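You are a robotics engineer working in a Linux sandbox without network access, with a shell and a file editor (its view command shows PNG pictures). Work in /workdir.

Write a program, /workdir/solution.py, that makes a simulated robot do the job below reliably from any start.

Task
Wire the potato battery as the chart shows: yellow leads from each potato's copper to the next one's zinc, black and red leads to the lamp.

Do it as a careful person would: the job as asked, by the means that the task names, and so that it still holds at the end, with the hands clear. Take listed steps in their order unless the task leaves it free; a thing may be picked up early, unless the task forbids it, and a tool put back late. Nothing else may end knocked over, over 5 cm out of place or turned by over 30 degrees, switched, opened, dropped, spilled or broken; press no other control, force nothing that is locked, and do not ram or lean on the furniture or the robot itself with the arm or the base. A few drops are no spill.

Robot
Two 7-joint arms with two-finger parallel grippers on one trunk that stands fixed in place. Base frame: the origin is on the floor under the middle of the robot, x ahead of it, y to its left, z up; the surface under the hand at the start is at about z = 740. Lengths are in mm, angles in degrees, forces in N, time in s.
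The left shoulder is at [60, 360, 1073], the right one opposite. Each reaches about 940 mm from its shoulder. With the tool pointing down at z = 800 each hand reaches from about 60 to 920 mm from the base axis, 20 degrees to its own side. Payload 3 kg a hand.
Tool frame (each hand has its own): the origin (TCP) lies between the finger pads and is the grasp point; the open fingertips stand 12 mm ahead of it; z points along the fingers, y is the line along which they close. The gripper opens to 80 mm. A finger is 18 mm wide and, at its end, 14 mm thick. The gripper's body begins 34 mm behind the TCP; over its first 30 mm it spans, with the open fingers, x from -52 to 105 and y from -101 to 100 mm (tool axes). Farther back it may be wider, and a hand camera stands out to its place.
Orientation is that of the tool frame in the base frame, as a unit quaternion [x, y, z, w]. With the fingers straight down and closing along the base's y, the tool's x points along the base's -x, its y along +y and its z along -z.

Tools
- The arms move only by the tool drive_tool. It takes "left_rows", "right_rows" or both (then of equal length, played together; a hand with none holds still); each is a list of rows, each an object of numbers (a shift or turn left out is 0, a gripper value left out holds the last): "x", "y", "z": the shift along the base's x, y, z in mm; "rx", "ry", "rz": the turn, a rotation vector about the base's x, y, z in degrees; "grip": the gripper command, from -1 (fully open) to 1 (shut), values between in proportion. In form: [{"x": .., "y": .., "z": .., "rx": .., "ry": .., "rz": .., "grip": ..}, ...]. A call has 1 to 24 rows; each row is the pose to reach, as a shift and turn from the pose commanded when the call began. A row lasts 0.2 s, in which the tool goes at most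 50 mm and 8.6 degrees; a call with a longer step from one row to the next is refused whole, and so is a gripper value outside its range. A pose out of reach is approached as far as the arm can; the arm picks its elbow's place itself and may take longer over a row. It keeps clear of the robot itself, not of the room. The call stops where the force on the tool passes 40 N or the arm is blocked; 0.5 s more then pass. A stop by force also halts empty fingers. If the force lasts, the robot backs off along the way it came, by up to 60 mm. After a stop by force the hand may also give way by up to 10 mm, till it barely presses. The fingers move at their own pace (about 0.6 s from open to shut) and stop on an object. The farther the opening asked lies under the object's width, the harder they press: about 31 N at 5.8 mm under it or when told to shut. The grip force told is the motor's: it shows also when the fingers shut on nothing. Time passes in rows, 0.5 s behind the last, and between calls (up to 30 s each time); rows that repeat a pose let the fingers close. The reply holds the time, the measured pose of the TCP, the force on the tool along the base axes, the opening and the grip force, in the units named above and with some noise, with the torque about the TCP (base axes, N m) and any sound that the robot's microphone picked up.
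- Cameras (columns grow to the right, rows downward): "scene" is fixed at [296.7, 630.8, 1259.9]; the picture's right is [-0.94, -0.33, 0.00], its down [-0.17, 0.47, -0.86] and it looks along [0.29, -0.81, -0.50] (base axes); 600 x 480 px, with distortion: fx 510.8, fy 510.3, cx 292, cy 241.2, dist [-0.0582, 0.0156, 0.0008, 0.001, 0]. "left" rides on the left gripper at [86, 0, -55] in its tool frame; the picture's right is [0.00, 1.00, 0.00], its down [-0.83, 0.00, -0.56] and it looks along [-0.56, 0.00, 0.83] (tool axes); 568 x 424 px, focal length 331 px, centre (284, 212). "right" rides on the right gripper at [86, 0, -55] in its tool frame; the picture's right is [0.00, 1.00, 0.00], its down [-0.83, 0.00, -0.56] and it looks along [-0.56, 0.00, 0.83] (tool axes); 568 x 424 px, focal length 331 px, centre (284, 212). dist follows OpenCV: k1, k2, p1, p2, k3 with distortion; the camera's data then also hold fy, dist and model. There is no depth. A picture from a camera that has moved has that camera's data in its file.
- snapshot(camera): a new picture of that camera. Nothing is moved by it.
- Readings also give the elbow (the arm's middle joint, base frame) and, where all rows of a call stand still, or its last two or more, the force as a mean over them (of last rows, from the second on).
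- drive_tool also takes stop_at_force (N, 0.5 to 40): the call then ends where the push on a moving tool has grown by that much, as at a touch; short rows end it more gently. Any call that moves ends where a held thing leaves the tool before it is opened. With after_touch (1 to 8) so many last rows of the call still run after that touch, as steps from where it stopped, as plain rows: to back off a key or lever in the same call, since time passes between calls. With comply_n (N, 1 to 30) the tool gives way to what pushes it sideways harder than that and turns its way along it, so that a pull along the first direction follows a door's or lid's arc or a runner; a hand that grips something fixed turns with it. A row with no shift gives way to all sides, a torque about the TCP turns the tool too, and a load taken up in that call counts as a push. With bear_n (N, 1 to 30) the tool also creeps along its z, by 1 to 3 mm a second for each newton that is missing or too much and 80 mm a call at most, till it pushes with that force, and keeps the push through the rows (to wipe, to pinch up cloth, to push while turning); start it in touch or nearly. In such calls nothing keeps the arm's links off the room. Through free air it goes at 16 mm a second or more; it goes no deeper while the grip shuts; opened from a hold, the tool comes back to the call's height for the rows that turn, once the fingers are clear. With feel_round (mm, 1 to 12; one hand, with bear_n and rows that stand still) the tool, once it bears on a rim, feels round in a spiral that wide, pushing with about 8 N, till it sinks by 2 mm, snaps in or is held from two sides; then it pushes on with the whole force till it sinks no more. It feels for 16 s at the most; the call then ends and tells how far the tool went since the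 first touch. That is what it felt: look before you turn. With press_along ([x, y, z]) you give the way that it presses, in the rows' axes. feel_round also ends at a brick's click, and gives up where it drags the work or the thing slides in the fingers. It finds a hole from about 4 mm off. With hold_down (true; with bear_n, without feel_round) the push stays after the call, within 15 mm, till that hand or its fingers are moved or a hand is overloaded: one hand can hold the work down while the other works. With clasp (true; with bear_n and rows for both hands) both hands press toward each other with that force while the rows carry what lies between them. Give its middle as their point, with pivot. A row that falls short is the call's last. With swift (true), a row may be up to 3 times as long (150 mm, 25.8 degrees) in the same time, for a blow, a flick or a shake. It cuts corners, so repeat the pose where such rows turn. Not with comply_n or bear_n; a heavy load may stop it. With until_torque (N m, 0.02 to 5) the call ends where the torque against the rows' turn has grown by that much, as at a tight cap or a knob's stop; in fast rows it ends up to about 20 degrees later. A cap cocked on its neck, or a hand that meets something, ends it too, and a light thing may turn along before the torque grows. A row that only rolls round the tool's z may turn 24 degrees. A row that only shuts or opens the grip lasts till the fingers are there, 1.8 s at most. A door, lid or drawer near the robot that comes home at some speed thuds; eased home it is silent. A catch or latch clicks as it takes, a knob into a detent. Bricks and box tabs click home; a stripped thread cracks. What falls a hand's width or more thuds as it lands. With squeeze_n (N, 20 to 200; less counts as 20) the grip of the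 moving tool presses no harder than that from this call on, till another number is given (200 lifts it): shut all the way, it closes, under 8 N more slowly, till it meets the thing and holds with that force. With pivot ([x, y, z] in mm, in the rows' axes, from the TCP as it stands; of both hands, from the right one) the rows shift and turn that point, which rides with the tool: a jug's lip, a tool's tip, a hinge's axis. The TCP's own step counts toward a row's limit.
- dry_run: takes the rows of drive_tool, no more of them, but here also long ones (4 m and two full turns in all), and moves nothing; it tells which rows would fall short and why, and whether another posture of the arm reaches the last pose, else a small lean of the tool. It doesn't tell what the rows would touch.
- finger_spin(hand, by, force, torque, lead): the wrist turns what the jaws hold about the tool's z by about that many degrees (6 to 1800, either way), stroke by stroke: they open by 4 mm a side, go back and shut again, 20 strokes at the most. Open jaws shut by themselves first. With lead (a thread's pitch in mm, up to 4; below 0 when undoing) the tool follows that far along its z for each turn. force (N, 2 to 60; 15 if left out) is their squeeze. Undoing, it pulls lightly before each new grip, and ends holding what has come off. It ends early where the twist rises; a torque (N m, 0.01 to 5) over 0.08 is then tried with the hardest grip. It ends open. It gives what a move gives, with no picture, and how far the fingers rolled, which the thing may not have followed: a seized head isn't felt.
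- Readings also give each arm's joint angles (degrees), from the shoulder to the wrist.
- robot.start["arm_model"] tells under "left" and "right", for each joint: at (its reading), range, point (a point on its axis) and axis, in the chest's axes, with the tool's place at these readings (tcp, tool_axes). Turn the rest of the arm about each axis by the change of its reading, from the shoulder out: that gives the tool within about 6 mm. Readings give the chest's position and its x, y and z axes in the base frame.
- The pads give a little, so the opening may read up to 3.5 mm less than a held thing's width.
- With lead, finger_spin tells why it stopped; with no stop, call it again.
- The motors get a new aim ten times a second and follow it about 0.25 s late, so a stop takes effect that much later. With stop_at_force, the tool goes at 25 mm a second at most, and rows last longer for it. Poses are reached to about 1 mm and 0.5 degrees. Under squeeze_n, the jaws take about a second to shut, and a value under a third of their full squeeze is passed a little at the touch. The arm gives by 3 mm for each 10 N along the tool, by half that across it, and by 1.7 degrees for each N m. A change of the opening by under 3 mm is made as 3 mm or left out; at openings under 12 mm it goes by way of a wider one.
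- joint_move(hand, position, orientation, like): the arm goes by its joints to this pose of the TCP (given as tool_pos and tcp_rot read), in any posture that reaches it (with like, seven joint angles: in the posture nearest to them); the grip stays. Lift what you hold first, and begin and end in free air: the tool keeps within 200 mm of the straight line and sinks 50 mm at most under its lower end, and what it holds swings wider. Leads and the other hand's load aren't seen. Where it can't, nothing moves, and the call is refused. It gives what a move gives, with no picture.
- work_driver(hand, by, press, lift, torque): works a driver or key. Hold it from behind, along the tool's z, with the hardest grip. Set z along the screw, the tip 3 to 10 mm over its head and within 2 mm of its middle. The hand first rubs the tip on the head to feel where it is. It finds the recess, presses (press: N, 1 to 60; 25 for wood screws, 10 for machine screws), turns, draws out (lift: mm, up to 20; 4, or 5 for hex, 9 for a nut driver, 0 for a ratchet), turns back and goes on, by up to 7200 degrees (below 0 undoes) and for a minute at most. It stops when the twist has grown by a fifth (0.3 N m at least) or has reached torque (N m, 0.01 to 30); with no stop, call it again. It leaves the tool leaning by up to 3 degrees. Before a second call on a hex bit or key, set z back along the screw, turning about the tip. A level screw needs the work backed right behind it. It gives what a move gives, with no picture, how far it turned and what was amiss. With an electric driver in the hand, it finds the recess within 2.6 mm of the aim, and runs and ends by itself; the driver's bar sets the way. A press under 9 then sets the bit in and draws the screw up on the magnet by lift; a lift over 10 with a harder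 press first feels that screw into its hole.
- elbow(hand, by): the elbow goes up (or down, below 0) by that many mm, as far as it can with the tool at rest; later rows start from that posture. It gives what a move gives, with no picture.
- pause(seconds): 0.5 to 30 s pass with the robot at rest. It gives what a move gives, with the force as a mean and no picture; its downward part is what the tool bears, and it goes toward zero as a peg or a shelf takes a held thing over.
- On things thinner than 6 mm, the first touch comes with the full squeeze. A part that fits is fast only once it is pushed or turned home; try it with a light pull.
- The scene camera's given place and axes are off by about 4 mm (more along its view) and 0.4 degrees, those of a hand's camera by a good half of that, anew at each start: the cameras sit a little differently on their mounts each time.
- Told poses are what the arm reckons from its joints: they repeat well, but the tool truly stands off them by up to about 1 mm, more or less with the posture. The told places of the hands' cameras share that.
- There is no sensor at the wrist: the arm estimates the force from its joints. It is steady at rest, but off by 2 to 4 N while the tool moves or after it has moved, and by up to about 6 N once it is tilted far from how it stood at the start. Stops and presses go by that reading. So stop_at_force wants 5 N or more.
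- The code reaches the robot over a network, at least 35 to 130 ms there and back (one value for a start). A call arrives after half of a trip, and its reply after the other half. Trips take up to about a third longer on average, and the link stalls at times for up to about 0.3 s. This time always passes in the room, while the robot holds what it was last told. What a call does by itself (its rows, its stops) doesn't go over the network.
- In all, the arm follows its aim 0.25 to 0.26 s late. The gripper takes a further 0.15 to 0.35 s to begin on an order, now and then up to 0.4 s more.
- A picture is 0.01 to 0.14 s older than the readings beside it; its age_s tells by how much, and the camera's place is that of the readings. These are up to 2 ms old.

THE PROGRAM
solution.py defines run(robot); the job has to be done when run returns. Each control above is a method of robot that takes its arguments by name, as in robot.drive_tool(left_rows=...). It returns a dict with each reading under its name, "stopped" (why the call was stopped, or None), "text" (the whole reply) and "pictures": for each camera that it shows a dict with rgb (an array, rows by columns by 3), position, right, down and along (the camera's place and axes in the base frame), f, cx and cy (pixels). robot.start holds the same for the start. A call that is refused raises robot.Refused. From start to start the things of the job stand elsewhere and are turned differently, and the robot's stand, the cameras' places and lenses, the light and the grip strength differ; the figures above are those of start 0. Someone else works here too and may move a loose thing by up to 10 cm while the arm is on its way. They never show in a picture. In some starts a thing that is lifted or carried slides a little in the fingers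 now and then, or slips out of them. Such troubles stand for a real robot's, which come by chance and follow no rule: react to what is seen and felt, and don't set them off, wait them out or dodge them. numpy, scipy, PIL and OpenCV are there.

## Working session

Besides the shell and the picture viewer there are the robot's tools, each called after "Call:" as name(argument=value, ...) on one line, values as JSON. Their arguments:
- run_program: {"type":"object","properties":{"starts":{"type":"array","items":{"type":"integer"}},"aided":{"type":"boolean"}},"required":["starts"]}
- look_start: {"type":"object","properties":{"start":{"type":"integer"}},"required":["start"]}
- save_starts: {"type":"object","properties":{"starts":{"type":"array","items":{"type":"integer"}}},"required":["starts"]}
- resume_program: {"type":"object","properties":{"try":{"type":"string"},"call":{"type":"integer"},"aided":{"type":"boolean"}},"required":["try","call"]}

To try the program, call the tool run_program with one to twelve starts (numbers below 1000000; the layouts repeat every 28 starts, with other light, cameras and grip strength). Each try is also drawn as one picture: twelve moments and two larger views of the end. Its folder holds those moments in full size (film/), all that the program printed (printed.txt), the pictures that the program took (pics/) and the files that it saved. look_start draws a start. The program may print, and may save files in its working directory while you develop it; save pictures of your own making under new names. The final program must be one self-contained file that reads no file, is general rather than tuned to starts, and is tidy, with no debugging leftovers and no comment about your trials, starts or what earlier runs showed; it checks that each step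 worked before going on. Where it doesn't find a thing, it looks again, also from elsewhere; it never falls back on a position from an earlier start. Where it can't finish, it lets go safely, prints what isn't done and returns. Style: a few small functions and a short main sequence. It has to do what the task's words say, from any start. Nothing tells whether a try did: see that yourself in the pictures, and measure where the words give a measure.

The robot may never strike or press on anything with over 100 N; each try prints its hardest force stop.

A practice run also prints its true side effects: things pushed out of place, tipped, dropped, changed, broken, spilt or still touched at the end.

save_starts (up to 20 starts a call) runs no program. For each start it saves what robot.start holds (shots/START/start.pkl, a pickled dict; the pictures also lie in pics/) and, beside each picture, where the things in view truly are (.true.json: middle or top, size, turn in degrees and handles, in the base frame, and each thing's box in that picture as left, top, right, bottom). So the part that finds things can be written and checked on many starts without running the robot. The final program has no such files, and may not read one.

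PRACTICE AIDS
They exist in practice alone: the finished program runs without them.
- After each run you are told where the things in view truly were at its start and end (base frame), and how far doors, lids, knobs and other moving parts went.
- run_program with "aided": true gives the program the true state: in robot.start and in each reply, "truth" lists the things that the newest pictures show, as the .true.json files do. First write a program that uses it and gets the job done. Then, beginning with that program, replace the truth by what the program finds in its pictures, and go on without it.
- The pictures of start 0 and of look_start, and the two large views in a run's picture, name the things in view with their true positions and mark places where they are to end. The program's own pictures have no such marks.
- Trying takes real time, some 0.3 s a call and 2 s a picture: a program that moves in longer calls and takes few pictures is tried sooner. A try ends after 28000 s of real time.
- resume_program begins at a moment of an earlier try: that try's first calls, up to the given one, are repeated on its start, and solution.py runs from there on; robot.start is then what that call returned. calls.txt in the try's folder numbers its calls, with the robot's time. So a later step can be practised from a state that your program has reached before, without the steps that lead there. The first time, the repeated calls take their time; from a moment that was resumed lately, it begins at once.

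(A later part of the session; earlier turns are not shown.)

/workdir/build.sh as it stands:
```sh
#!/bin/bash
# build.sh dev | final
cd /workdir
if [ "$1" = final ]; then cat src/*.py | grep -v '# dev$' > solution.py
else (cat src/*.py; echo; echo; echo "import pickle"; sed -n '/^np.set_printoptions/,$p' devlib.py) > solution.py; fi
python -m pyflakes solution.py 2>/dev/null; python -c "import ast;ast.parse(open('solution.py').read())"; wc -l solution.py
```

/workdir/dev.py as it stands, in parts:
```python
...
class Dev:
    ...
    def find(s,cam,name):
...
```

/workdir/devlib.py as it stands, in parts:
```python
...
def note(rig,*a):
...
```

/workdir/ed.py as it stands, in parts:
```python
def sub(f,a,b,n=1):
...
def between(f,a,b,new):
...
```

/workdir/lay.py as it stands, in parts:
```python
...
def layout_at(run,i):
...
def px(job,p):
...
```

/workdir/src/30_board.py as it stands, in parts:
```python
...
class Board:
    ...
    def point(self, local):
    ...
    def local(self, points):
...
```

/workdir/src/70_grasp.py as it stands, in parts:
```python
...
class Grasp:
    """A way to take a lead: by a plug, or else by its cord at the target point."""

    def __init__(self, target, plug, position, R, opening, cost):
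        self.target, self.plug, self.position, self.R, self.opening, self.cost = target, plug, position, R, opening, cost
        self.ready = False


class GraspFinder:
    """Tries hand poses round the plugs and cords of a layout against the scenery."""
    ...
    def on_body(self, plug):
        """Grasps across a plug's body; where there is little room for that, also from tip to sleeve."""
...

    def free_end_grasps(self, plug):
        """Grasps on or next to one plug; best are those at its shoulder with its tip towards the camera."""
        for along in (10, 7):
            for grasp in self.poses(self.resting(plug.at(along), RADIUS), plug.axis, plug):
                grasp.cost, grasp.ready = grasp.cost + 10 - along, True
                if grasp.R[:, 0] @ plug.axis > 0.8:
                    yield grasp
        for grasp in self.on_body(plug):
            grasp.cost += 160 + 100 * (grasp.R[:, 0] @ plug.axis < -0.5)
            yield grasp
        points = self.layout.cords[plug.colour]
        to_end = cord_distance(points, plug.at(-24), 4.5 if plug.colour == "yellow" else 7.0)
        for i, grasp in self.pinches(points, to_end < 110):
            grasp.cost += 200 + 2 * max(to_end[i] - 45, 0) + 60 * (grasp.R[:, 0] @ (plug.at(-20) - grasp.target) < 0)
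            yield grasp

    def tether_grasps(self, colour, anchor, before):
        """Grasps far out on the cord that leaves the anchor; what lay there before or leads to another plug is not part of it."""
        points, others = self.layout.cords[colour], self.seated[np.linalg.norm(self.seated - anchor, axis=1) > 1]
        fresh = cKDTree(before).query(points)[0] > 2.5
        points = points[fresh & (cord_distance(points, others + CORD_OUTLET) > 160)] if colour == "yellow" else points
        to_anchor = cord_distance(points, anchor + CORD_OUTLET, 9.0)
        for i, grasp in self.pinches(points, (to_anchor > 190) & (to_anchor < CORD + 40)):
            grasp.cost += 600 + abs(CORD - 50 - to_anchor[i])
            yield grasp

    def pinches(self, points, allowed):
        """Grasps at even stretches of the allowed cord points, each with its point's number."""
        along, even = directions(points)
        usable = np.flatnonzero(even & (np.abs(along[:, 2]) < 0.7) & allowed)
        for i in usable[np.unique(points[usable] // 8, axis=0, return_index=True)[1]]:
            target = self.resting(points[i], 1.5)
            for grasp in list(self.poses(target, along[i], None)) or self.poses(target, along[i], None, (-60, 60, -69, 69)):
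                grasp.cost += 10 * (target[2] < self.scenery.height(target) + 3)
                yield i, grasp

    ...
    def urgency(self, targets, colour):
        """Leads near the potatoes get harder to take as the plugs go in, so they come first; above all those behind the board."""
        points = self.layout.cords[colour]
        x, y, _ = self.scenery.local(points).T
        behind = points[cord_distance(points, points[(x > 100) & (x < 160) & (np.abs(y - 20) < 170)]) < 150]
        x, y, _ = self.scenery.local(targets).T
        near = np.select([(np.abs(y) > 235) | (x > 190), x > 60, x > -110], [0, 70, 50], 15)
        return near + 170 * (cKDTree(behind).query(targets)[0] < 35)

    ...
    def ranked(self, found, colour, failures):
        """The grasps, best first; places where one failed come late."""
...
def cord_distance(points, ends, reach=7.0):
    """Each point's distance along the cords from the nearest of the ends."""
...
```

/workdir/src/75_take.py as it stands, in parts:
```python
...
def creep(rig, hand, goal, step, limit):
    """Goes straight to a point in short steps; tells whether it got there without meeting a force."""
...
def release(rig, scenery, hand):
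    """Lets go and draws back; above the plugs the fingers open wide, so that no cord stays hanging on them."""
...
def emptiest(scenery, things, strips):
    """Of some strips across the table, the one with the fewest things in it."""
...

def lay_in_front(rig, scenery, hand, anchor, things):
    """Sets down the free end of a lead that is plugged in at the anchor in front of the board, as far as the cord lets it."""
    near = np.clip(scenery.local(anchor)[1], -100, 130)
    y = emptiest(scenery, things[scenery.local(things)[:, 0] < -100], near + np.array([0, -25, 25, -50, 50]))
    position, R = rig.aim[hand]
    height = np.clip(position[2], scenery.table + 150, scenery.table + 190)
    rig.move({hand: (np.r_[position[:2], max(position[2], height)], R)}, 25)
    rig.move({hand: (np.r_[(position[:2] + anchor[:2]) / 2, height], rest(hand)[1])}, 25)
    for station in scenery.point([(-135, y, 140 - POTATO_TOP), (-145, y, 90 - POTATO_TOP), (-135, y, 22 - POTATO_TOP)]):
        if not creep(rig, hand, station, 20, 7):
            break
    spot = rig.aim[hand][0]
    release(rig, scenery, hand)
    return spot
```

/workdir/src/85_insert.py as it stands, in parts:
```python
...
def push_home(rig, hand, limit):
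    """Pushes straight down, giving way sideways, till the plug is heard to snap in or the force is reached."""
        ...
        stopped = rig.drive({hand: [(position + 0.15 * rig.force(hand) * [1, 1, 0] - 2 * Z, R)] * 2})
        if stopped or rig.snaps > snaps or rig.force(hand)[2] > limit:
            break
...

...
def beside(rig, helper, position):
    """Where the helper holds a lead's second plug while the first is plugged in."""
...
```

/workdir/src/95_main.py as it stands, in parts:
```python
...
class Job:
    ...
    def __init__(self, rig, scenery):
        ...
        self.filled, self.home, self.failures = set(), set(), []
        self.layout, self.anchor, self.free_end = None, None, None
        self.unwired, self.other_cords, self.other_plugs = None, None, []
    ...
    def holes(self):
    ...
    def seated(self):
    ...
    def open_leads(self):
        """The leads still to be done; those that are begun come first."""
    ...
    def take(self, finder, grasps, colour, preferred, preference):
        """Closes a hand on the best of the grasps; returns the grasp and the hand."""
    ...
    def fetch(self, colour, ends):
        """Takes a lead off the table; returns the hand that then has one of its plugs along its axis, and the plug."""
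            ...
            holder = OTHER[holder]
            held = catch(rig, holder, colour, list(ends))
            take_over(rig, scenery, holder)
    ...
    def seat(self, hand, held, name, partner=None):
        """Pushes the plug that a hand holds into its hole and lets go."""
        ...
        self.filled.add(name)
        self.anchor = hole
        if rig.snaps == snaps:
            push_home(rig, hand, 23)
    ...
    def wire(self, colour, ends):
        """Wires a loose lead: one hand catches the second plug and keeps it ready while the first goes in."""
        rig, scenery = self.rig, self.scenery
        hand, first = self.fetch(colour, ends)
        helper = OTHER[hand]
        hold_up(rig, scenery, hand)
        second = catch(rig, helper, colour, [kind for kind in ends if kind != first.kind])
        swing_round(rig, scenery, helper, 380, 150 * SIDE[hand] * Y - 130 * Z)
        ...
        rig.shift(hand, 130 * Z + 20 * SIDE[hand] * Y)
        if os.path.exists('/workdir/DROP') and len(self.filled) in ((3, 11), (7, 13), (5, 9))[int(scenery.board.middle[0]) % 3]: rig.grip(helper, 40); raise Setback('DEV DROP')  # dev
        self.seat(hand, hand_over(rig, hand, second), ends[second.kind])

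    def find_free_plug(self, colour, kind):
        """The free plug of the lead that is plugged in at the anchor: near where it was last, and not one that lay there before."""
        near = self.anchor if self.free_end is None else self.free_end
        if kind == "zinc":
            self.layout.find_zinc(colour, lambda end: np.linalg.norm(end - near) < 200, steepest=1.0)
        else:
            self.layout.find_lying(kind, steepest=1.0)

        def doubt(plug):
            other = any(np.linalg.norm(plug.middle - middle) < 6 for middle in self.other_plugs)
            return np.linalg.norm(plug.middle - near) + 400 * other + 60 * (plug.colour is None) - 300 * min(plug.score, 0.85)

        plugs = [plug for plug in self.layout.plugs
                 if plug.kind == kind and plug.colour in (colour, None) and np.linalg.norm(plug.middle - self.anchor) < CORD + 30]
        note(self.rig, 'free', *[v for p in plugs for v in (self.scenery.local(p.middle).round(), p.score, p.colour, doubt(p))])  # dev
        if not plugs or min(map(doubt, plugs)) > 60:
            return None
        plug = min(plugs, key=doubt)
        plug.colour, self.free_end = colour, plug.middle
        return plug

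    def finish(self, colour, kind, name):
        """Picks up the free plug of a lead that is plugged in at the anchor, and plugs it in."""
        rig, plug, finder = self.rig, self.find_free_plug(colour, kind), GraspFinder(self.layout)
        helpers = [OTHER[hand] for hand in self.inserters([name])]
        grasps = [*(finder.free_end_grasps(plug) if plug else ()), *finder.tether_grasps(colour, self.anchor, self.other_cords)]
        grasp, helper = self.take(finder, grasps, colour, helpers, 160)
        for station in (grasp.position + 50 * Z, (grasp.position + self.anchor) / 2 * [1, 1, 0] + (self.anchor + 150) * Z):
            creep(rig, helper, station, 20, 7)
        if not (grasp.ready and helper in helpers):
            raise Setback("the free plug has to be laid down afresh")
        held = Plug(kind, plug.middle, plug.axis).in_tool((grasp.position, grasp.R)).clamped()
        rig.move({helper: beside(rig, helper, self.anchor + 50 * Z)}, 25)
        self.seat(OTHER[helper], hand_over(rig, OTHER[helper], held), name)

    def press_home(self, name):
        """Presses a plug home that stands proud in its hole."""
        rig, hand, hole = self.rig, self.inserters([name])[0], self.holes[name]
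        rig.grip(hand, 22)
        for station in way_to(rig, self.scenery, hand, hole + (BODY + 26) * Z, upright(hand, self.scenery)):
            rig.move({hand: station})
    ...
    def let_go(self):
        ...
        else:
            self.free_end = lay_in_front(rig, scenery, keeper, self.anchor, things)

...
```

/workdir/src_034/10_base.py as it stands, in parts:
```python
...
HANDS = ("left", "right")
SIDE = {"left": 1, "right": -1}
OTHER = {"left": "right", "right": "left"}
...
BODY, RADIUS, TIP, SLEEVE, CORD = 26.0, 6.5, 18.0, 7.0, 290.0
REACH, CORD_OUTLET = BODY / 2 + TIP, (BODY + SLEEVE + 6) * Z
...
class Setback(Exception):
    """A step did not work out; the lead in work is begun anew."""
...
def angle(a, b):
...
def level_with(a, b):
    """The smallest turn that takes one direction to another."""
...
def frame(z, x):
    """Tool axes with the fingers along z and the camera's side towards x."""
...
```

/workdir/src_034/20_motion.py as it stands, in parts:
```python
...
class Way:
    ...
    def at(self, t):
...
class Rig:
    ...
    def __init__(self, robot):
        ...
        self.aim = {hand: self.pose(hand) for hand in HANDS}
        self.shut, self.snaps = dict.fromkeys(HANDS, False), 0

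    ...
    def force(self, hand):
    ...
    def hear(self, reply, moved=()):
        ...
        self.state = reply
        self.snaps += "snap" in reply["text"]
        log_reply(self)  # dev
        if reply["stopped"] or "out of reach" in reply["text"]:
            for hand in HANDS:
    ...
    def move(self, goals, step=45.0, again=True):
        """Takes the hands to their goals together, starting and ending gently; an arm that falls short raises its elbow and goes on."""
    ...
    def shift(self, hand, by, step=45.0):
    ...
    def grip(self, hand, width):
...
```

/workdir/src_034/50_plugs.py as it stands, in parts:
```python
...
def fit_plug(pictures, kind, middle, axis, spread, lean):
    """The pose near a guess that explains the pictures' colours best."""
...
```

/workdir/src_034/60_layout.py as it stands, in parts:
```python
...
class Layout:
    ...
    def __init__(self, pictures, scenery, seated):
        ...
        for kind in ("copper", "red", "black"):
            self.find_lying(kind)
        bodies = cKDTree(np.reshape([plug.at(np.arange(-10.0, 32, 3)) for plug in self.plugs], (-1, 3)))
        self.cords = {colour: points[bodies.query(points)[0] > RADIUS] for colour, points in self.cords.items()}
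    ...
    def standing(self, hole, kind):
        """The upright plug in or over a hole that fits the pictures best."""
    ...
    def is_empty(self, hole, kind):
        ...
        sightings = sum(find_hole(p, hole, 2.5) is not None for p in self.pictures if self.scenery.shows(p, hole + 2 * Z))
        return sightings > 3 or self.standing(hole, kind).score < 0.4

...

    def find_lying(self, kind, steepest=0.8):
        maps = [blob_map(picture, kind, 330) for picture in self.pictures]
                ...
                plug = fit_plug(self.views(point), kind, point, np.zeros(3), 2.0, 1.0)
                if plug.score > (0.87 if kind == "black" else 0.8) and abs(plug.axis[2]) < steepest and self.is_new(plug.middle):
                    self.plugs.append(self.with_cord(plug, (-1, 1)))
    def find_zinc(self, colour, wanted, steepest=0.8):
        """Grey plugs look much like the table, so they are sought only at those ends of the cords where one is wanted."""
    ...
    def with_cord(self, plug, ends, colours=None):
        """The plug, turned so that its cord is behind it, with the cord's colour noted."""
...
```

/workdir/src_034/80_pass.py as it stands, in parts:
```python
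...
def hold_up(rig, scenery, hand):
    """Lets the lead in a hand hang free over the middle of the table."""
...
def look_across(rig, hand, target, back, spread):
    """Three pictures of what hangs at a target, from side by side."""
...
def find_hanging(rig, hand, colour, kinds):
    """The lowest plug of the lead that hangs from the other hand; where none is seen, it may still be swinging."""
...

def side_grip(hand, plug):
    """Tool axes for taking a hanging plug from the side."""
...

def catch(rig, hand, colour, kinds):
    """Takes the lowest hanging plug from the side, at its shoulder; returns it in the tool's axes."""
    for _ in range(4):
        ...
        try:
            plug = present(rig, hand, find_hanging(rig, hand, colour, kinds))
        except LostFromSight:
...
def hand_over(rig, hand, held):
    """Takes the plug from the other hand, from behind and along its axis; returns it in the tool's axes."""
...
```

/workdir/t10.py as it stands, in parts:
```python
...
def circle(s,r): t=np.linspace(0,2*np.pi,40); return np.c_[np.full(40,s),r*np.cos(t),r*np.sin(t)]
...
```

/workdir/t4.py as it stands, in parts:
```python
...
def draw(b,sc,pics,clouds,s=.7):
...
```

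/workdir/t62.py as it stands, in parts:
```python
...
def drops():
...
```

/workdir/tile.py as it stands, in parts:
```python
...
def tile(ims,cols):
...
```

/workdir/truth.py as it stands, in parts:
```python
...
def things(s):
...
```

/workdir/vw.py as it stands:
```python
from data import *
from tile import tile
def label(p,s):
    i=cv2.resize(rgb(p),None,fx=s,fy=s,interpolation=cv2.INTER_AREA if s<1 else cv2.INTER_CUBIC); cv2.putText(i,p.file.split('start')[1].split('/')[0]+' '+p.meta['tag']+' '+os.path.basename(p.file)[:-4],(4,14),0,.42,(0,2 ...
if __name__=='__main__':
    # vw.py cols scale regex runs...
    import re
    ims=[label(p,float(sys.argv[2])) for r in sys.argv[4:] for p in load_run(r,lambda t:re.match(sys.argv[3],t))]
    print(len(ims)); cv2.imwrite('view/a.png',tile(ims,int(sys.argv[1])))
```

```bash
cd /workdir && cat ed.py && python - <<'E'
from ed import *
sub('60','''        return sightings > 3 or self.standing(hole, kind).score < 0.4''','''        return sightings > 3 or self.standing(hole, kind).score < (0.45 if sightings else 0.25 if kind == "zinc" else 0.4)''')
E
grep -h "held thing left" runs/034_start153/notes.txt runs/034_start144/notes.txt | head; grep -h "STOP" runs/03*/notes.txt | awk '{$1="";$2="";print}' | cut -c1-60 | sed 's/[0-9.]\+/N/g' | sort | uniq -c | sort -rn | head -20; grep -B12 -A8 "held thing left" runs/034_start153/notes.txt | cut -c1-150 | head -60
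```

```text
def sub(f,a,b,n=1):
    f=f if '/' in f or f.endswith('.py') else __import__('glob').glob('/workdir/src/%s_*.py'%f)[0]
    s=open(f).read(); assert s.count(a)>=1,(f,a); open(f,'w').write(s.replace(a,b) if n==0 else s.replace(a,b,n))
def between(f,a,b,new):
    f=f if '/' in f or f.endswith('.py') else __import__('glob').glob('/workdir/src/%s_*.py'%f)[0]
    s=open(f).read(); i=s.index(a); j=s.index(b,i) if b else len(s); open(f,'w').write(s[:i]+new+s[j:])
 324 #87 STOP stopped in row 1 (right hand): the held thing left the tool; the comma [-2.1 0.7 -1.9] [3.6 1.7 -0.4]
3223 #753 STOP stopped in row 2 (right hand): the held thing left the tool; the comma [1.2 -0.3 2.2] [-2 0.9 0.5]
     69   STOP stopped in row N (left hand): the force on the tool c
     47   STOP stopped in row N (right hand): the force on the tool 
     12   STOP reach row N
      5   STOP reach row N: the arm would meet the other arm; short 
      5   STOP reach row N: the arm is stretched; short by N mm a
      3   STOP stopped in row N (right hand): the held thing left th
      3   STOP stopped in row N (left hand): the force on the tool p
      3   STOP stopped (right hand): the force on the tool passed it
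      3   STOP reach row N: the arm is stretched; short by N mm an
      1   STOP stopped in row N (right hand): the force on the tool
      1   STOP stopped in row N (left hand): the held thing left the
      1   STOP stopped in row N (left hand): the held thing left th
      1   STOP stopped in row N (left hand): the force on the tool 
 274 #79 behind 0.82 0.61 [-16.2 0.58 -0.28] -0.02 
 287 #84 taken 12 [0.73 0 8.2] 0 [0.97 -0.25 0.01]
 296 #85 hold right 12 0.62 [0.89 0.21 8.4] -0.01 
 296 #86 sight None
 297 #87 sight [-0.1 0.4 0]
 301 #87 probe 6 3.6 0 [0.2 -3.1 5.9]
 302 #87 probe 8 4.5 0 [-0.2 -2.9 7.8]
 303 #87 probe 8 5.4 5 [-1.5 -2.5 6.4]
 304 #87 probe 10 5.9 5 [-3.1 -1.6 8.1]
 305 #87 probe 12 7.4 5 [-3.6 -2.4 10.4]
 310 #87 push False 815.3 [-2.7 -2.9 23.6]
 311 #87 eased -0.2 [2.2 2.7 3.5]
 324 #87 STOP stopped in row 1 (right hand): the held thing left the tool; the comma [-2.1 0.7 -1.9] [3.6 1.7 -0.4]
 324 #87 push False 830.6 [3.6 1.7 -0.4]
 325 #87 eased -0.2 [2.4 0.8 4.8]
 330 #88 UNSNAPPED 1Cu
 375 #109 drift [-32 -37 2 153 1 64 -30] [-36 -37 6 154 4 64 -33]
 377 #109 plain [-30 -37 0 153 0 64 -30] [-30 -37 1 154 0 64 -30] [-0.3 0.7 0.6] [-0.6 0 -0.1]
 377 #109 stands 1Cu 0.84 5
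 377 #109 PROUD 1Cu
 377 #109 stands 2Zn 0.63 -1
```

```bash
cd /workdir && python - <<'E'
from ed import *
sub('85','''        if stopped or rig.snaps > snaps or rig.force(hand)[2] > limit:''','''        if (stopped and "held thing" not in stopped) or rig.snaps > snaps or rig.force(hand)[2] > limit:''')
import glob,re
rows=[]
for f in glob.glob('runs/0[23]*/notes.txt'):
    for l in open(f):
        if ' hang ' in l:
            for k,s,x,y,z,a in re.findall(r'(\w+) (0\.\d+) \[(\S+) (\S+) (\S+)\] (\d+)',l):
                if float(z)>-125 and float(s)>.72: rows.append((float(z),float(x),float(y),int(a),k,s,f.split('/')[1],l.split()[1]))
for r in sorted(rows)[::-1][:45]: print(r)
E
cat vi.py
```

```text
(36.0, -18.0, -3.0, 34, 'zinc', '0.85', '034_start147', '#807')
(3.0, -14.0, 15.0, 34, 'zinc', '0.89', '026_start105', '#185')
(-1.0, -13.0, 16.0, 36, 'zinc', '0.85', '034_start150', '#436')
(-4.0, -18.0, 19.0, 52, 'zinc', '0.79', '032_start117', '#312')
(-7.0, -17.0, 22.0, 74, 'zinc', '0.73', '026_start101', '#234')
(-8.0, -13.0, 19.0, 54, 'zinc', '0.73', '034_start140', '#124')
(-8.0, -17.0, -25.0, 29, 'zinc', '0.79', '026_start103', '#271')
(-9.0, -20.0, -22.0, 55, 'zinc', '0.75', '034_start147', '#550')
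(-10.0, 14.0, 14.0, 30, 'zinc', '0.84', '034_start150', '#457')
(-11.0, 17.0, 21.0, 48, 'zinc', '0.74', '034_start167', '#136')
(-11.0, 16.0, 17.0, 36, 'zinc', '0.85', '034_start153', '#178')
(-14.0, -32.0, 59.0, 59, 'zinc', '0.74', '032_start129', '#365')
(-16.0, -12.0, 18.0, 31, 'zinc', '0.77', '032_start128', '#62')
(-20.0, -6.0, 30.0, 21, 'zinc', '0.73', '032_start114', '#311')
(-22.0, -11.0, 23.0, 36, 'zinc', '0.8', '032_start129', '#362')
(-25.0, -5.0, 25.0, 8, 'red', '0.99', '032_start120', '#441')
(-27.0, 19.0, -27.0, 24, 'zinc', '0.75', '026_start107', '#117')
(-30.0, -14.0, 27.0, 45, 'zinc', '0.74', '032_start129', '#365')
(-34.0, -1.0, 40.0, 19, 'zinc', '0.73', '026_start108', '#221')
(-34.0, -8.0, -8.0, 16, 'red', '0.96', '021_start10', '#59')
(-36.0, 2.0, -21.0, 41, 'black', '0.76', '026_start108', '#537')
(-41.0, -12.0, 36.0, 32, 'zinc', '0.77', '032_start126', '#239')
(-50.0, -0.0, -52.0, 96, 'zinc', '0.73', '026_start103', '#198')
(-51.0, 4.0, 16.0, 25, 'copper', '0.84', '032_start120', '#236')
(-54.0, 2.0, 7.0, 12, 'copper', '0.82', '032_start129', '#230')
(-55.0, -0.0, 46.0, 42, 'zinc', '0.73', '032_start129', '#169')
(-55.0, -1.0, 47.0, 38, 'zinc', '0.76', '034_start150', '#256')
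(-62.0, -2.0, 53.0, 36, 'zinc', '0.74', '026_start101', '#117')
(-68.0, 1.0, -17.0, 48, 'copper', '0.73', '032_start130', '#440')
(-71.0, 0.0, 20.0, 16, 'copper', '0.73', '032_start128', '#62')
(-87.0, 6.0, 19.0, 10, 'copper', '0.76', '026_start101', '#117')
(-90.0, 7.0, 16.0, 43, 'red', '0.94', '026_start108', '#590')
(-97.0, -5.0, 17.0, 12, 'copper', '0.87', '032_start129', '#169')
(-99.0, -2.0, 9.0, 18, 'copper', '0.73', '026_start109', '#69')
(-105.0, -11.0, -69.0, 38, 'zinc', '0.74', '034_start147', '#666')
(-106.0, 7.0, 11.0, 15, 'zinc', '0.91', '026_start107', '#306')
(-118.0, -5.0, -4.0, 48, 'zinc', '0.73', '026_start108', '#537')
from vw import *
# vi.py run cols scale i j a-b ...   (look indices as in notes.txt)
idx=[k for a in sys.argv[4:] for k in (range(int(a.split('-')[0]),int(a.split('-')[1])+1) if '-' in a else [int(a)])]
ims=[]
for p in load_run('runs/'+sys.argv[1],idx=set(idx)):
    i=cv2.resize(rgb(p),None,fx=float(sys.argv[3]),fy=float(sys.argv[3]),interpolation=cv2.INTER_AREA); cv2.putText(i,'#%d %s %d'%(p.meta['i'],p.hand,p.meta['t']),(4,14),0,.45,(0,255,0),1); ims.append(i)
cv2.imwrite('view/a.png',tile(ims,int(sys.argv[2])))
```

```bash
cd /workdir && cp -r src src_035pre && python - <<'E'
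from ed import *
between('70','    def free_end_grasps','    def pinches','''    def free_end_grasps(self, plug):
        """Grasps on or next to the free plug of a lead that is plugged in; best are those from which it will dangle."""
        points = self.layout.cords[plug.colour]
        to_end = cord_distance(points, plug.at(-24), 4.5 if plug.colour == "yellow" else 7.0) + 4
        for i, grasp in self.pinches(points, to_end < 110):
            grasp.leash, grasp.dangles = CORD - to_end[i], 20 < to_end[i] < 55
            grasp.cost += 1.5 * abs(to_end[i] - 34) + 200 * (not grasp.dangles)
            yield grasp
        for grasp in self.on_body(plug):
            grasp.cost += 200
            yield grasp

    def tether_grasps(self, colour, anchor, before):
        """Grasps far out on the cord that leaves the anchor; what lay there before or leads to another plug is not part of it."""
        points, others = self.layout.cords[colour], self.seated[np.linalg.norm(self.seated - anchor, axis=1) > 1]
        fresh = cKDTree(before).query(points)[0] > 2.5
        points = points[fresh & (cord_distance(points, others + CORD_OUTLET) > 160)] if colour == "yellow" else points
        to_anchor = cord_distance(points, anchor + CORD_OUTLET, 9.0 if colour == "yellow" else 25.0)
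        for i, grasp in self.pinches(points, (to_anchor > 110) & (to_anchor < CORD + 40)):
            grasp.leash = min(to_anchor[i], CORD - 50)
            grasp.cost += 600 + abs(CORD - 50 - to_anchor[i])
            yield grasp

''')
sub('70','''    """A way to take a lead: by a plug, or else by its cord at the target point."""''','''    """A way to take a lead: by a plug, or else by its cord at the target point.

    For a lead that is plugged in, leash is the length of cord up to that end.
    """''')
sub('70','self.ready = False','self.leash, self.dangles = CORD, False')
between('75','def lay_in_front',None,'''def raise_over(rig, scenery, hand, anchor, leash):
    """Lifts the free end of a lead that is plugged in at the anchor, as high as the cord lets it without a pull."""
    outlet, start = anchor + (BODY + SLEEVE) * Z, rig.aim[hand][0] + 50 * Z
    aside = -(max(scenery.local(anchor)[0], 0) + 10) * X - 45 * SIDE[hand] * Y
    top = outlet + aside + np.sqrt((0.86 * leash) ** 2 - aside @ aside) * Z
    for station in (start, (start + top) / 2, top):
        if not creep(rig, hand, station, 20, 7):
            raise Setback("the free end got caught or slipped as it was lifted")


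def lay_in_front(rig, scenery, hand, anchor, leash, things):
    """Sets down the free end of a lead that is plugged in at the anchor towards the front, as far as the cord lets it."""
    near, outlet = np.clip(scenery.local(anchor)[1], -100, 130), anchor + (BODY + SLEEVE) * Z
    y = emptiest(scenery, things[scenery.local(things)[:, 0] < -100], near + np.array([0, -25, 25, -50, 50]))
    way = (scenery.point([-140, y, 0]) - outlet) * [1, 1, 0]
    spot = outlet + way * min(1, 0.8 * leash / np.linalg.norm(way))
    position, R = rig.aim[hand]
    rig.move({hand: (np.r_[(position[:2] + outlet[:2]) / 2, outlet[2] + min(110, 0.6 * leash)], level_with(R[:, 2], -Z) @ R)}, 25)
    for station in (spot + 45 * Z, spot + (-20 if scenery.local(spot)[0] < -120 else 25) * Z):
        if not creep(rig, hand, station, 20, 7):
            break
    release(rig, scenery, hand)
    return spot
''')
sub('80','''def side_grip(''','''def find_dangling(rig, hand, kind, floor):
    """The plug that dangles just under the other hand's fingers; it has to leave the hand room above the floor."""
    top = rig.aim[OTHER[hand]][0]
    pictures = look_across(rig, hand, top - 45 * Z, 130, 45)
    fits = [fit_plug(pictures, kind, top - below * Z + 15 * SIDE[hand] * Y, -Z, 11.0, 0.3) for below in (35, 50, 65, 80)]
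    note(rig, 'dangle', *[v for p in fits for v in (p.score, (p.middle - top).round(), round(angle(p.axis, -Z)))])  # dev
    plugs = [plug for plug in fits if plug.score > 0.65 and plug.axis[2] < -0.7 and floor + 118 < plug.middle[2] < top[2] - 22]
    if not plugs:
        raise Setback("no plug was seen dangling clear")
    return max(plugs, key=lambda plug: plug.score)


def side_grip(''')
sub('80','''def catch(rig, hand, colour, kinds):
    """Takes the lowest hanging plug from the side, at its shoulder; returns it in the tool's axes."""''','''def catch(rig, hand, find, *wanted):
    """Finds a hanging plug and takes it from the side, at its shoulder; returns it in the tool's axes."""''')
sub('80','find_hanging(rig, hand, colour, kinds))','find(rig, hand, *wanted))')
sub('95','catch(rig, holder, colour, list(ends))','catch(rig, holder, find_hanging, colour, list(ends))')
sub('95','catch(rig, helper, colour, [kind','catch(rig, helper, find_hanging, colour, [kind')
sub('95','''self.layout, self.anchor, self.free_end = None, None, None''','''self.layout, self.anchor, self.leash, self.free_end = None, None, CORD, None''')
sub('95','''        self.anchor = hole
''','''        self.anchor, self.leash = hole, CORD - 30
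''')
sub('95','lay_in_front(rig, scenery, keeper, self.anchor, things)','lay_in_front(rig, scenery, keeper, self.anchor, self.leash, things)')
between('95','    def find_free_plug','    def press_home','''    def find_free_plug(self, colour, kind):
        """The free plug of the lead that is plugged in at the anchor: near where it was last, and not one that lay there before."""
        near, cord = self.anchor if self.free_end is None else self.free_end, self.layout.cords[colour]
        if kind == "zinc":
            self.layout.find_zinc(colour, lambda end: np.linalg.norm(end - near) < 200, steepest=1.0)
        else:
            self.layout.find_lying(kind, 0.8, steepest=1.0)

        def doubt(plug):
            unmoved = cKDTree(self.other_cords).query(cord[cord_distance(cord, plug.at(-24)) < 30])[0] < 2.5
            other = any(np.linalg.norm(plug.middle - middle) < 6 for middle in self.other_plugs) or unmoved.sum() > 0.6 * len(unmoved) + 1
            return np.linalg.norm(plug.middle - near) + 400 * other + 60 * (plug.colour != colour) - 300 * min(plug.score, 0.85)

        plugs = [plug for plug in self.layout.plugs if plug.kind == kind and np.linalg.norm(plug.middle - self.anchor) < CORD + 30]
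        note(self.rig, 'free', *[v for p in plugs for v in (self.scenery.local(p.middle).round(), p.score, p.colour, doubt(p))])  # dev
        if not plugs or min(map(doubt, plugs)) > 60:
            return None
        plug = min(plugs, key=doubt)
        plug = self.layout.with_cord(plug, (-1, 1), [colour])
        self.free_end = plug.middle
        return plug

    def finish(self, colour, kind, name):
        """Lifts the free end of a lead that is plugged in at the anchor, catches its plug and plugs it in."""
        rig, scenery, inserters = self.rig, self.scenery, self.inserters([name])
        plug, finder = self.find_free_plug(colour, kind), GraspFinder(self.layout)
        grasps = [*(finder.free_end_grasps(plug) if plug else ()), *finder.tether_grasps(colour, self.anchor, self.other_cords)]
        grasp, hand = self.take(finder, grasps, colour, inserters, 200)
        helper, self.leash = OTHER[hand], grasp.leash
        raise_over(rig, scenery, hand, self.anchor, self.leash)
        if not (grasp.dangles and hand in inserters):
            raise Setback("the free end has to be laid down afresh")
        plug_side = np.sign(grasp.R[:, 0] @ (plug.at(-20) - grasp.target))
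        rig.move({hand: (rig.aim[hand][0], frame(-Z, plug_side * SIDE[helper] * Y))})
        held = catch(rig, helper, find_dangling, kind, self.anchor[2] + BODY + SLEEVE)
        rig.grip(hand, 50)
        rig.shift(hand, 110 * SIDE[hand] * Y + 60 * Z, 25)
        rig.move({helper: beside(rig, helper, self.anchor + 50 * Z)}, 25)
        self.seat(hand, hand_over(rig, hand, held), name)

''')
sub('60','''            self.find_lying(kind)
''','''            self.find_lying(kind, 0.87 if kind == "black" else 0.8)
''')
sub('60','def find_lying(self, kind, steepest=0.8):','def find_lying(self, kind, least_score, steepest=0.8):')
sub('60','plug.score > (0.87 if kind == "black" else 0.8) and','plug.score > least_score and')
E
./build.sh dev; cat t62.py; cat lay.py | head -60
```

```text
2076 solution.py
from t60 import *
def drops():
    for r in sorted(glob.glob('runs/034_start*')):
        for l in open(r+'/notes.txt'):
            if 'DEV DROP' in l:
                i=int(l.split()[1][1:]); yield r,[s for s in surveys(r) if s[0]>i][0][-1]
if __name__=='__main__':
    D=list(drops())[int(sys.argv[1]):int(sys.argv[2])]
    cv2.imwrite('view/a.png',tile([cv2.resize(board_view(r,i),None,fx=.68,fy=.68,interpolation=cv2.INTER_AREA) for r,i in D],3))
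from vw import *
def job_at(run,t):
    sc=load_state(run); job=Job(None,sc)
    try:
        f=open(run+'/jobs.pkl','rb')
        while True:
            u,d=pickle.load(f)
            if u<=t+.5: job.__dict__.update(d)
    except (EOFError,FileNotFoundError): return job
def surveys(run):
    log=read_log(run); out=[]; cur=[]
    for i,m in enumerate(log):
        if m['tag'].startswith('survey'):
            cur.append(i)
            if len(cur)==21: out.append(cur); cur=[]
        else: cur=[]
    return out
def layout_at(run,i):
    idx=[s for s in surveys(run) if s[0]<=i][-1]
    pics=load_run(run,idx=set(idx)); job=job_at(run,pics[0].meta['t'])
    f='/tmp/lay_%s_%d.pkl'%(run.split('/')[-1],idx[0])
    if os.path.exists(f) and not os.environ.get('FRESH'):
        L=Layout.__new__(Layout); L.pictures,L.scenery,L.seated=pics,job.scenery,job.seated(); L.cords,pl=pickle.load(open(f,'rb')); L.plugs=[]
        for d in pl: p=Plug.__new__(Plug); p.__dict__.update(d); L.plugs.append(p)
    else:
        L=Layout(pics,job.scenery,job.seated()); pickle.dump((L.cords,[p.__dict__ for p in L.plugs]),open(f,'wb'))
    job.layout=L
    return job
S=1.5
def top(job,z=5):
    sc=job.scenery; xs=np.arange(290,-240,-1/S); ys=np.arange(530,-490,-1/S)
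    P=sc.board.point(grid(xs,ys,0)); P[...,2]=np.minimum(sc.height(P),sc.table+50)+2
    best=np.full(P.shape[:2],np.inf); im=np.zeros(P.shape[:2]+(3,),np.uint8)
    for p in job.layout.pictures:
        d=np.linalg.norm((P-p.eye)[...,:2]-[30,0],axis=-1)+1000*~sc.shows(p,P)+1e4*(p.lookup(p.clear,P)<.9); w=d<best
        im[w]=p.lookup(rgb(p),P)[w]; best=np.minimum(best,d)
    return im
def px(job,p):
    l=job.scenery.board.local(p); return int((530-l[1])*S),int((290-l[0])*S)
def draw(job,grasps=(),marks=()):
    im=top(job)
    for c,col in (('yellow',(0,255,255)),('black',(255,0,0)),('red',(255,0,255))):
        for p in job.layout.cords[c]: cv2.circle(im,px(job,p),1,col,-1)
    for p in marks: cv2.circle(im,px(job,p),2,(0,0,255),-1)
    for p in job.layout.plugs:
        cv2.arrowedLine(im,px(job,p.at(-13)),px(job,p.at(31)),(255,255,255),1); cv2.putText(im,p.kind[0]+'/'+str(p.colour)[0],px(job,p.middle),0,.45,(255,255,255),1)
    for k,g in enumerate(grasps):
        cv2.line(im,px(job,g.position-g.R[:,1]*g.opening/2),px(job,g.position+g.R[:,1]*g.opening/2),(0,255,0),1); cv2.putText(im,'%d'%g.cost,px(job,g.target+[8,-6,0]),0,.4,(0,200,0),1)
    return im
def distinct(gs,n=12):
    out=[]
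    for g in gs:
        if all(np.linalg.norm(g.target-o.target)>25 for o in out): out.append(g)
    return out[:n]
def options(run,i,colour='yellow'):
    job=layout_at(run,i); job.unwired=layout_at(run,40).layout.cords['yellow']
    if colour!='red': job.layout.find_zinc(colour,job.scenery.is_hemmed_in)
    F=GraspFinder(job.layout); return job,F.ranked([*F.plug_grasps(colour),*F.cord_grasps(colour,job.unwired)],colour,job.failures)
if __name__=='__main__':
    job,gs=options('runs/'+sys.argv[1],int(sys.argv[2]),*sys.argv[3:])
```

```bash
cd /workdir && cat t60.py | head -30; cat > t64.py <<'E'
from t62 import *
import types
def case(r,i):
    job=layout_at(r,i); job.rig=types.SimpleNamespace(state={'t':0})
    colour,ends=job.open_leads()[0]
    missing=[(k,n) for k,n in ends.items() if n not in job.filled]; job.anchor=job.holes[[n for n in ends.values() if n in job.filled][0]]
    kind,name=missing[0]
    plug=job.find_free_plug(colour,kind); F=GraspFinder(job.layout)
    gs=F.ranked([*(F.free_end_grasps(plug) if plug else ()),*F.tether_grasps(colour,job.anchor,job.other_cords)],colour,job.failures)
    return job,plug,gs,colour,kind
if __name__=='__main__':
    os.chdir('/workdir'); ims=[]
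    D=list(drops())[int(sys.argv[1]):int(sys.argv[2])]
    for r,i in D:
        try: job,plug,gs,colour,kind=case(r,i)
        except Exception as e: print(r,i,'ERR',repr(e)); continue
        print(r[9:],i,colour,kind,None if plug is None else (job.scenery.local(plug.middle).round(),round(plug.score,2)),[(round(g.cost),g.dangles,round(g.leash),bool(g.plug)) for g in gs[:1]],len(gs))
        im=draw(job,gs[:1])
        if plug: cv2.circle(im,px(job,plug.middle),28,(0,0,255),1)
        cv2.circle(im,px(job,job.anchor),12,(255,0,0),2)
        im=im[int(120*S):int(510*S),int(250*S):int(770*S)].copy(); cv2.putText(im,'%s %d %s'%(r[14:],i,kind),(4,16),0,.6,(0,255,0),2); ims.append(cv2.resize(im,None,fx=.8,fy=.8,interpolation=cv2.INTER_AREA))
    cv2.imwrite('view/a.png',tile(ims,3))
E
time python t64.py 0 9; rm -f notes.txt
```

```text
from lay import *
# t60.py run i j ...: top views of the board region with holes marked
def board_view(run,i):
    idx=[s for s in surveys(run) if s[0]<=i][-1]
    pics=load_run(run,idx=set(idx)); job=job_at(run,pics[0].meta['t'])
    L=Layout.__new__(Layout); L.pictures,L.scenery=pics,job.scenery; job.layout=L
    im=top(job)
    for h in job.holes.values(): cv2.circle(im,px(job,h),3,(0,255,0),1)
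    im=im[170:720,400:1130].copy(); cv2.putText(im,'%s #%d'%(run[-8:],idx[-1]),(4,16),0,.6,(0,255,0),2); return im
if __name__=='__main__':
    ims=[]; run=None
    for a in sys.argv[1:]:
        if 'start' in a: run='runs/'+a
        else: ims.append(board_view(run,int(a)))
    cv2.imwrite('view/a.png',tile(ims,2))
start140 297 yellow zinc (array([26., 54., -9.]), np.float32(1.02)) [(-64, np.True_, 258, False)] 86
start140 539 red copper (array([56., 37., 12.]), np.float32(0.82)) [(-17, np.True_, 253, False)] 82
start141 162 yellow copper (array([-54.,  57.,  14.]), np.float32(1.02)) [(-46, np.True_, 256, False)] 136
start141 649 yellow zinc None [(554, False, 238, False)] 269
start143 289 yellow zinc (array([124.,  62., -32.]), np.float32(0.82)) [(-223, np.True_, 256, False)] 48
start144 216 yellow copper (array([132.,  33., -41.]), np.float32(1.01)) [(364, False, 236, False)] 185
start144 357 yellow copper (array([ 78., -49.,  -8.]), np.float32(0.92)) [(247, False, 290, True)] 4
start147 167 yellow zinc (array([-124.,   87.,  -32.]), np.float32(0.74)) [(-11, np.True_, 264, False)] 88
start149 275 yellow copper (array([  43., -174.,  -17.]), np.float32(1.05)) [(-222, np.True_, 252, False)] 65
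real	4m19.764s
user	4m24.204s
sys	0m10.221s
```

View /workdir/view/a.png

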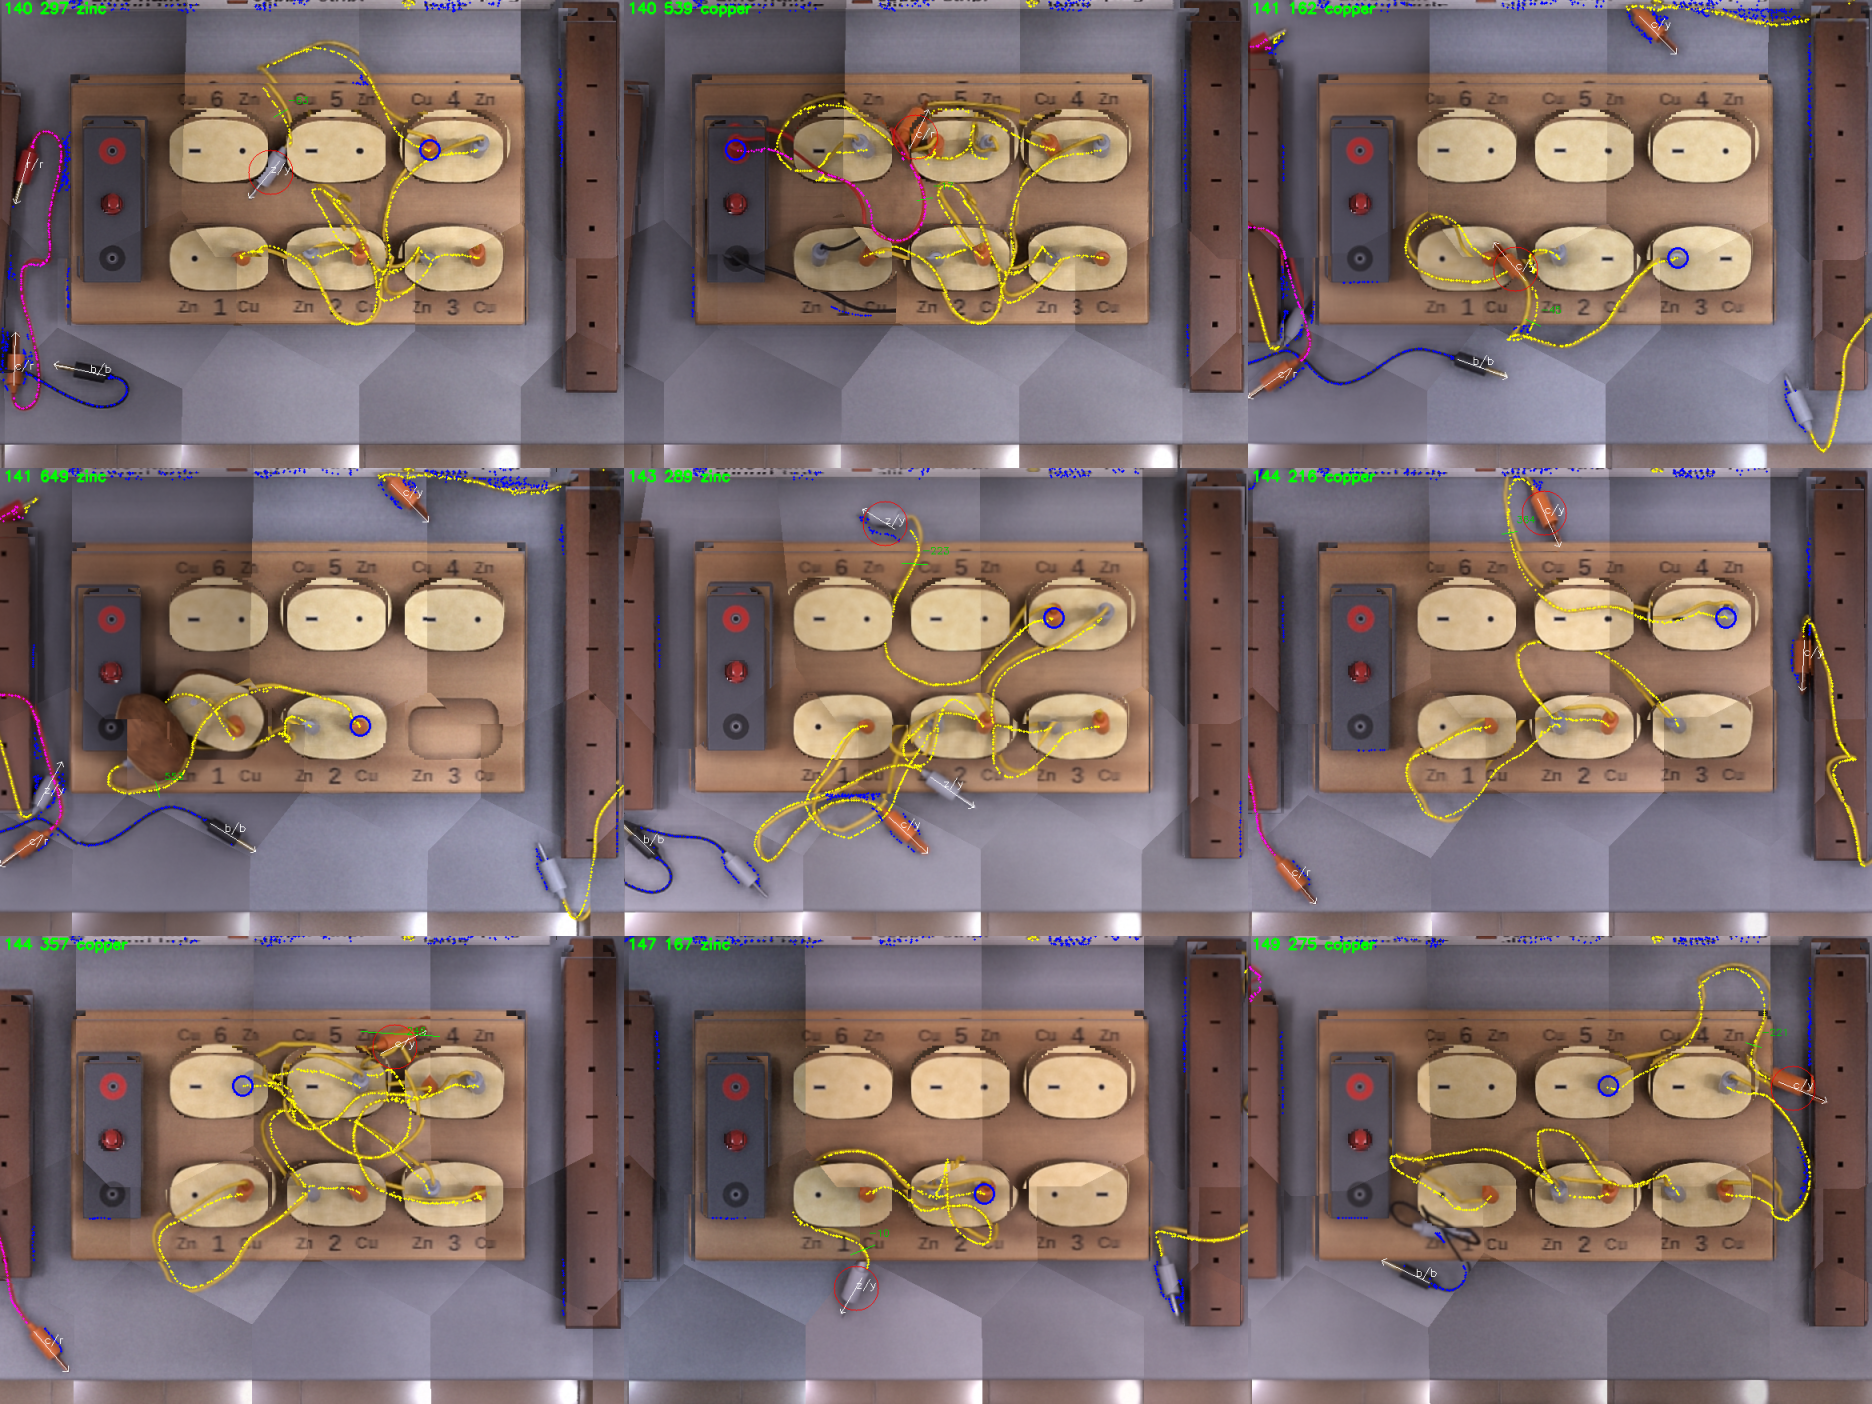

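```bash
cd /workdir && python - <<'E'
from ed import *
sub('20','''        self.shut, self.snaps = dict.fromkeys(HANDS, False), 0''','''        self.shut, self.snaps, self.thuds = dict.fromkeys(HANDS, False), 0, 0''')
sub('20','''        self.snaps += "snap" in reply["text"]
''','''        self.snaps += "snap" in reply["text"]
        self.thuds += "thud" in reply["text"]
''')
sub('95','''        rig, scenery = self.rig, self.scenery
        hand, first = self.fetch(colour, ends)
        helper = OTHER[hand]
        hold_up(rig, scenery, hand)
''','''        rig, scenery, thuds = self.rig, self.scenery, self.rig.thuds
        hand, first = self.fetch(colour, ends)
        helper = OTHER[hand]
        if rig.thuds > thuds:
            raise Setback("another lead fell off this one and must not get under the wiring")
        hold_up(rig, scenery, hand)
''')
sub('70','''above all those behind the board."""
        points = self.layout.cords[colour]
        x, y, _ = self.scenery.local(points).T
        behind = points[cord_distance(points, points[(x > 100) & (x < 160) & (np.abs(y - 20) < 170)]) < 150]
''','''above all those on or behind the board."""
        points = self.layout.cords[colour]
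        x, y, _ = self.scenery.local(points).T
        on_board = [plug.at(-24) for plug in self.loose if np.all(np.abs(self.scenery.local(plug.middle)[:2] - [0, 20]) < [125, 170])]
        urgent = points[cord_distance(points, [*on_board, *points[(x > 100) & (x < 160) & (np.abs(y - 20) < 170)]]) < 150]
''')
sub('70','cKDTree(behind)','cKDTree(urgent)')
sub('95',"len(self.filled) in ((3, 11), (7, 13), (5, 9))[int(scenery.board.middle[0]) % 3]","len(self.filled) == 13 and not self.__dict__.setdefault('dropped', []) and not self.dropped.append(1)")
E
grep -n "thud" runs/034_start143/calls.txt runs/034_start143/printed.txt | head -3; grep -h "SOUND" runs/03*/notes.txt | awk '{$1="";$2="";print}' | sort | uniq -c; ./build.sh dev; python t64.py 9 24; rm -f notes.txt
```

```text
     17   SOUND heard: pop
      1   SOUND heard: pop, pop, pop
     33   SOUND heard: thud
      6   SOUND heard: thud, thud
      1   SOUND heard: thud, thud, thud, thud
2080 solution.py
start149 470 red copper (array([44., 58.,  8.]), np.float32(0.84)) [(278, False, 290, True)] 4
start150 216 yellow copper (array([32., 17.,  8.]), np.float32(0.98)) [(-217, np.True_, 252, False)] 153
start150 355 yellow copper (array([ 12., 248., -38.]), np.float32(0.85)) [(433, False, 290, True)] 158
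start150 487 yellow zinc None [(569, False, 222, False)] 248
start151 222 yellow zinc (array([  0.,  67., -13.]), np.float32(0.87)) [(32, False, 290, True)] 2
start153 208 yellow zinc (array([-63., 146.,  -5.]), np.float32(0.95)) [(-87, np.True_, 260, False)] 56
start155 191 yellow copper (array([-48.,  54.,  14.]), np.float32(1.02)) [(-212, np.True_, 257, False)] 400
start155 497 black black (array([-137., -100.,  -38.]), np.float32(1.07)) [(187, False, 290, True)] 30
start160 199 yellow copper (array([-122.,   70.,  -38.]), np.float32(1.07)) [(-166, np.True_, 243, False)] 320
start160 538 black black (array([-76., -43., -14.]), np.float32(0.83)) [] 0
start167 291 yellow zinc None [(437, False, 201, False)] 27
```

```bash
cd /workdir && touch DROP && rm -f STOP && ./build.sh dev && df -h /workdir | tail -1 && du -sh runs && rm -rf /tmp/lay_*
```

```text
2080 solution.py
/dev/vda        252G  5.7G   76G   7% /
4.0G	runs
```

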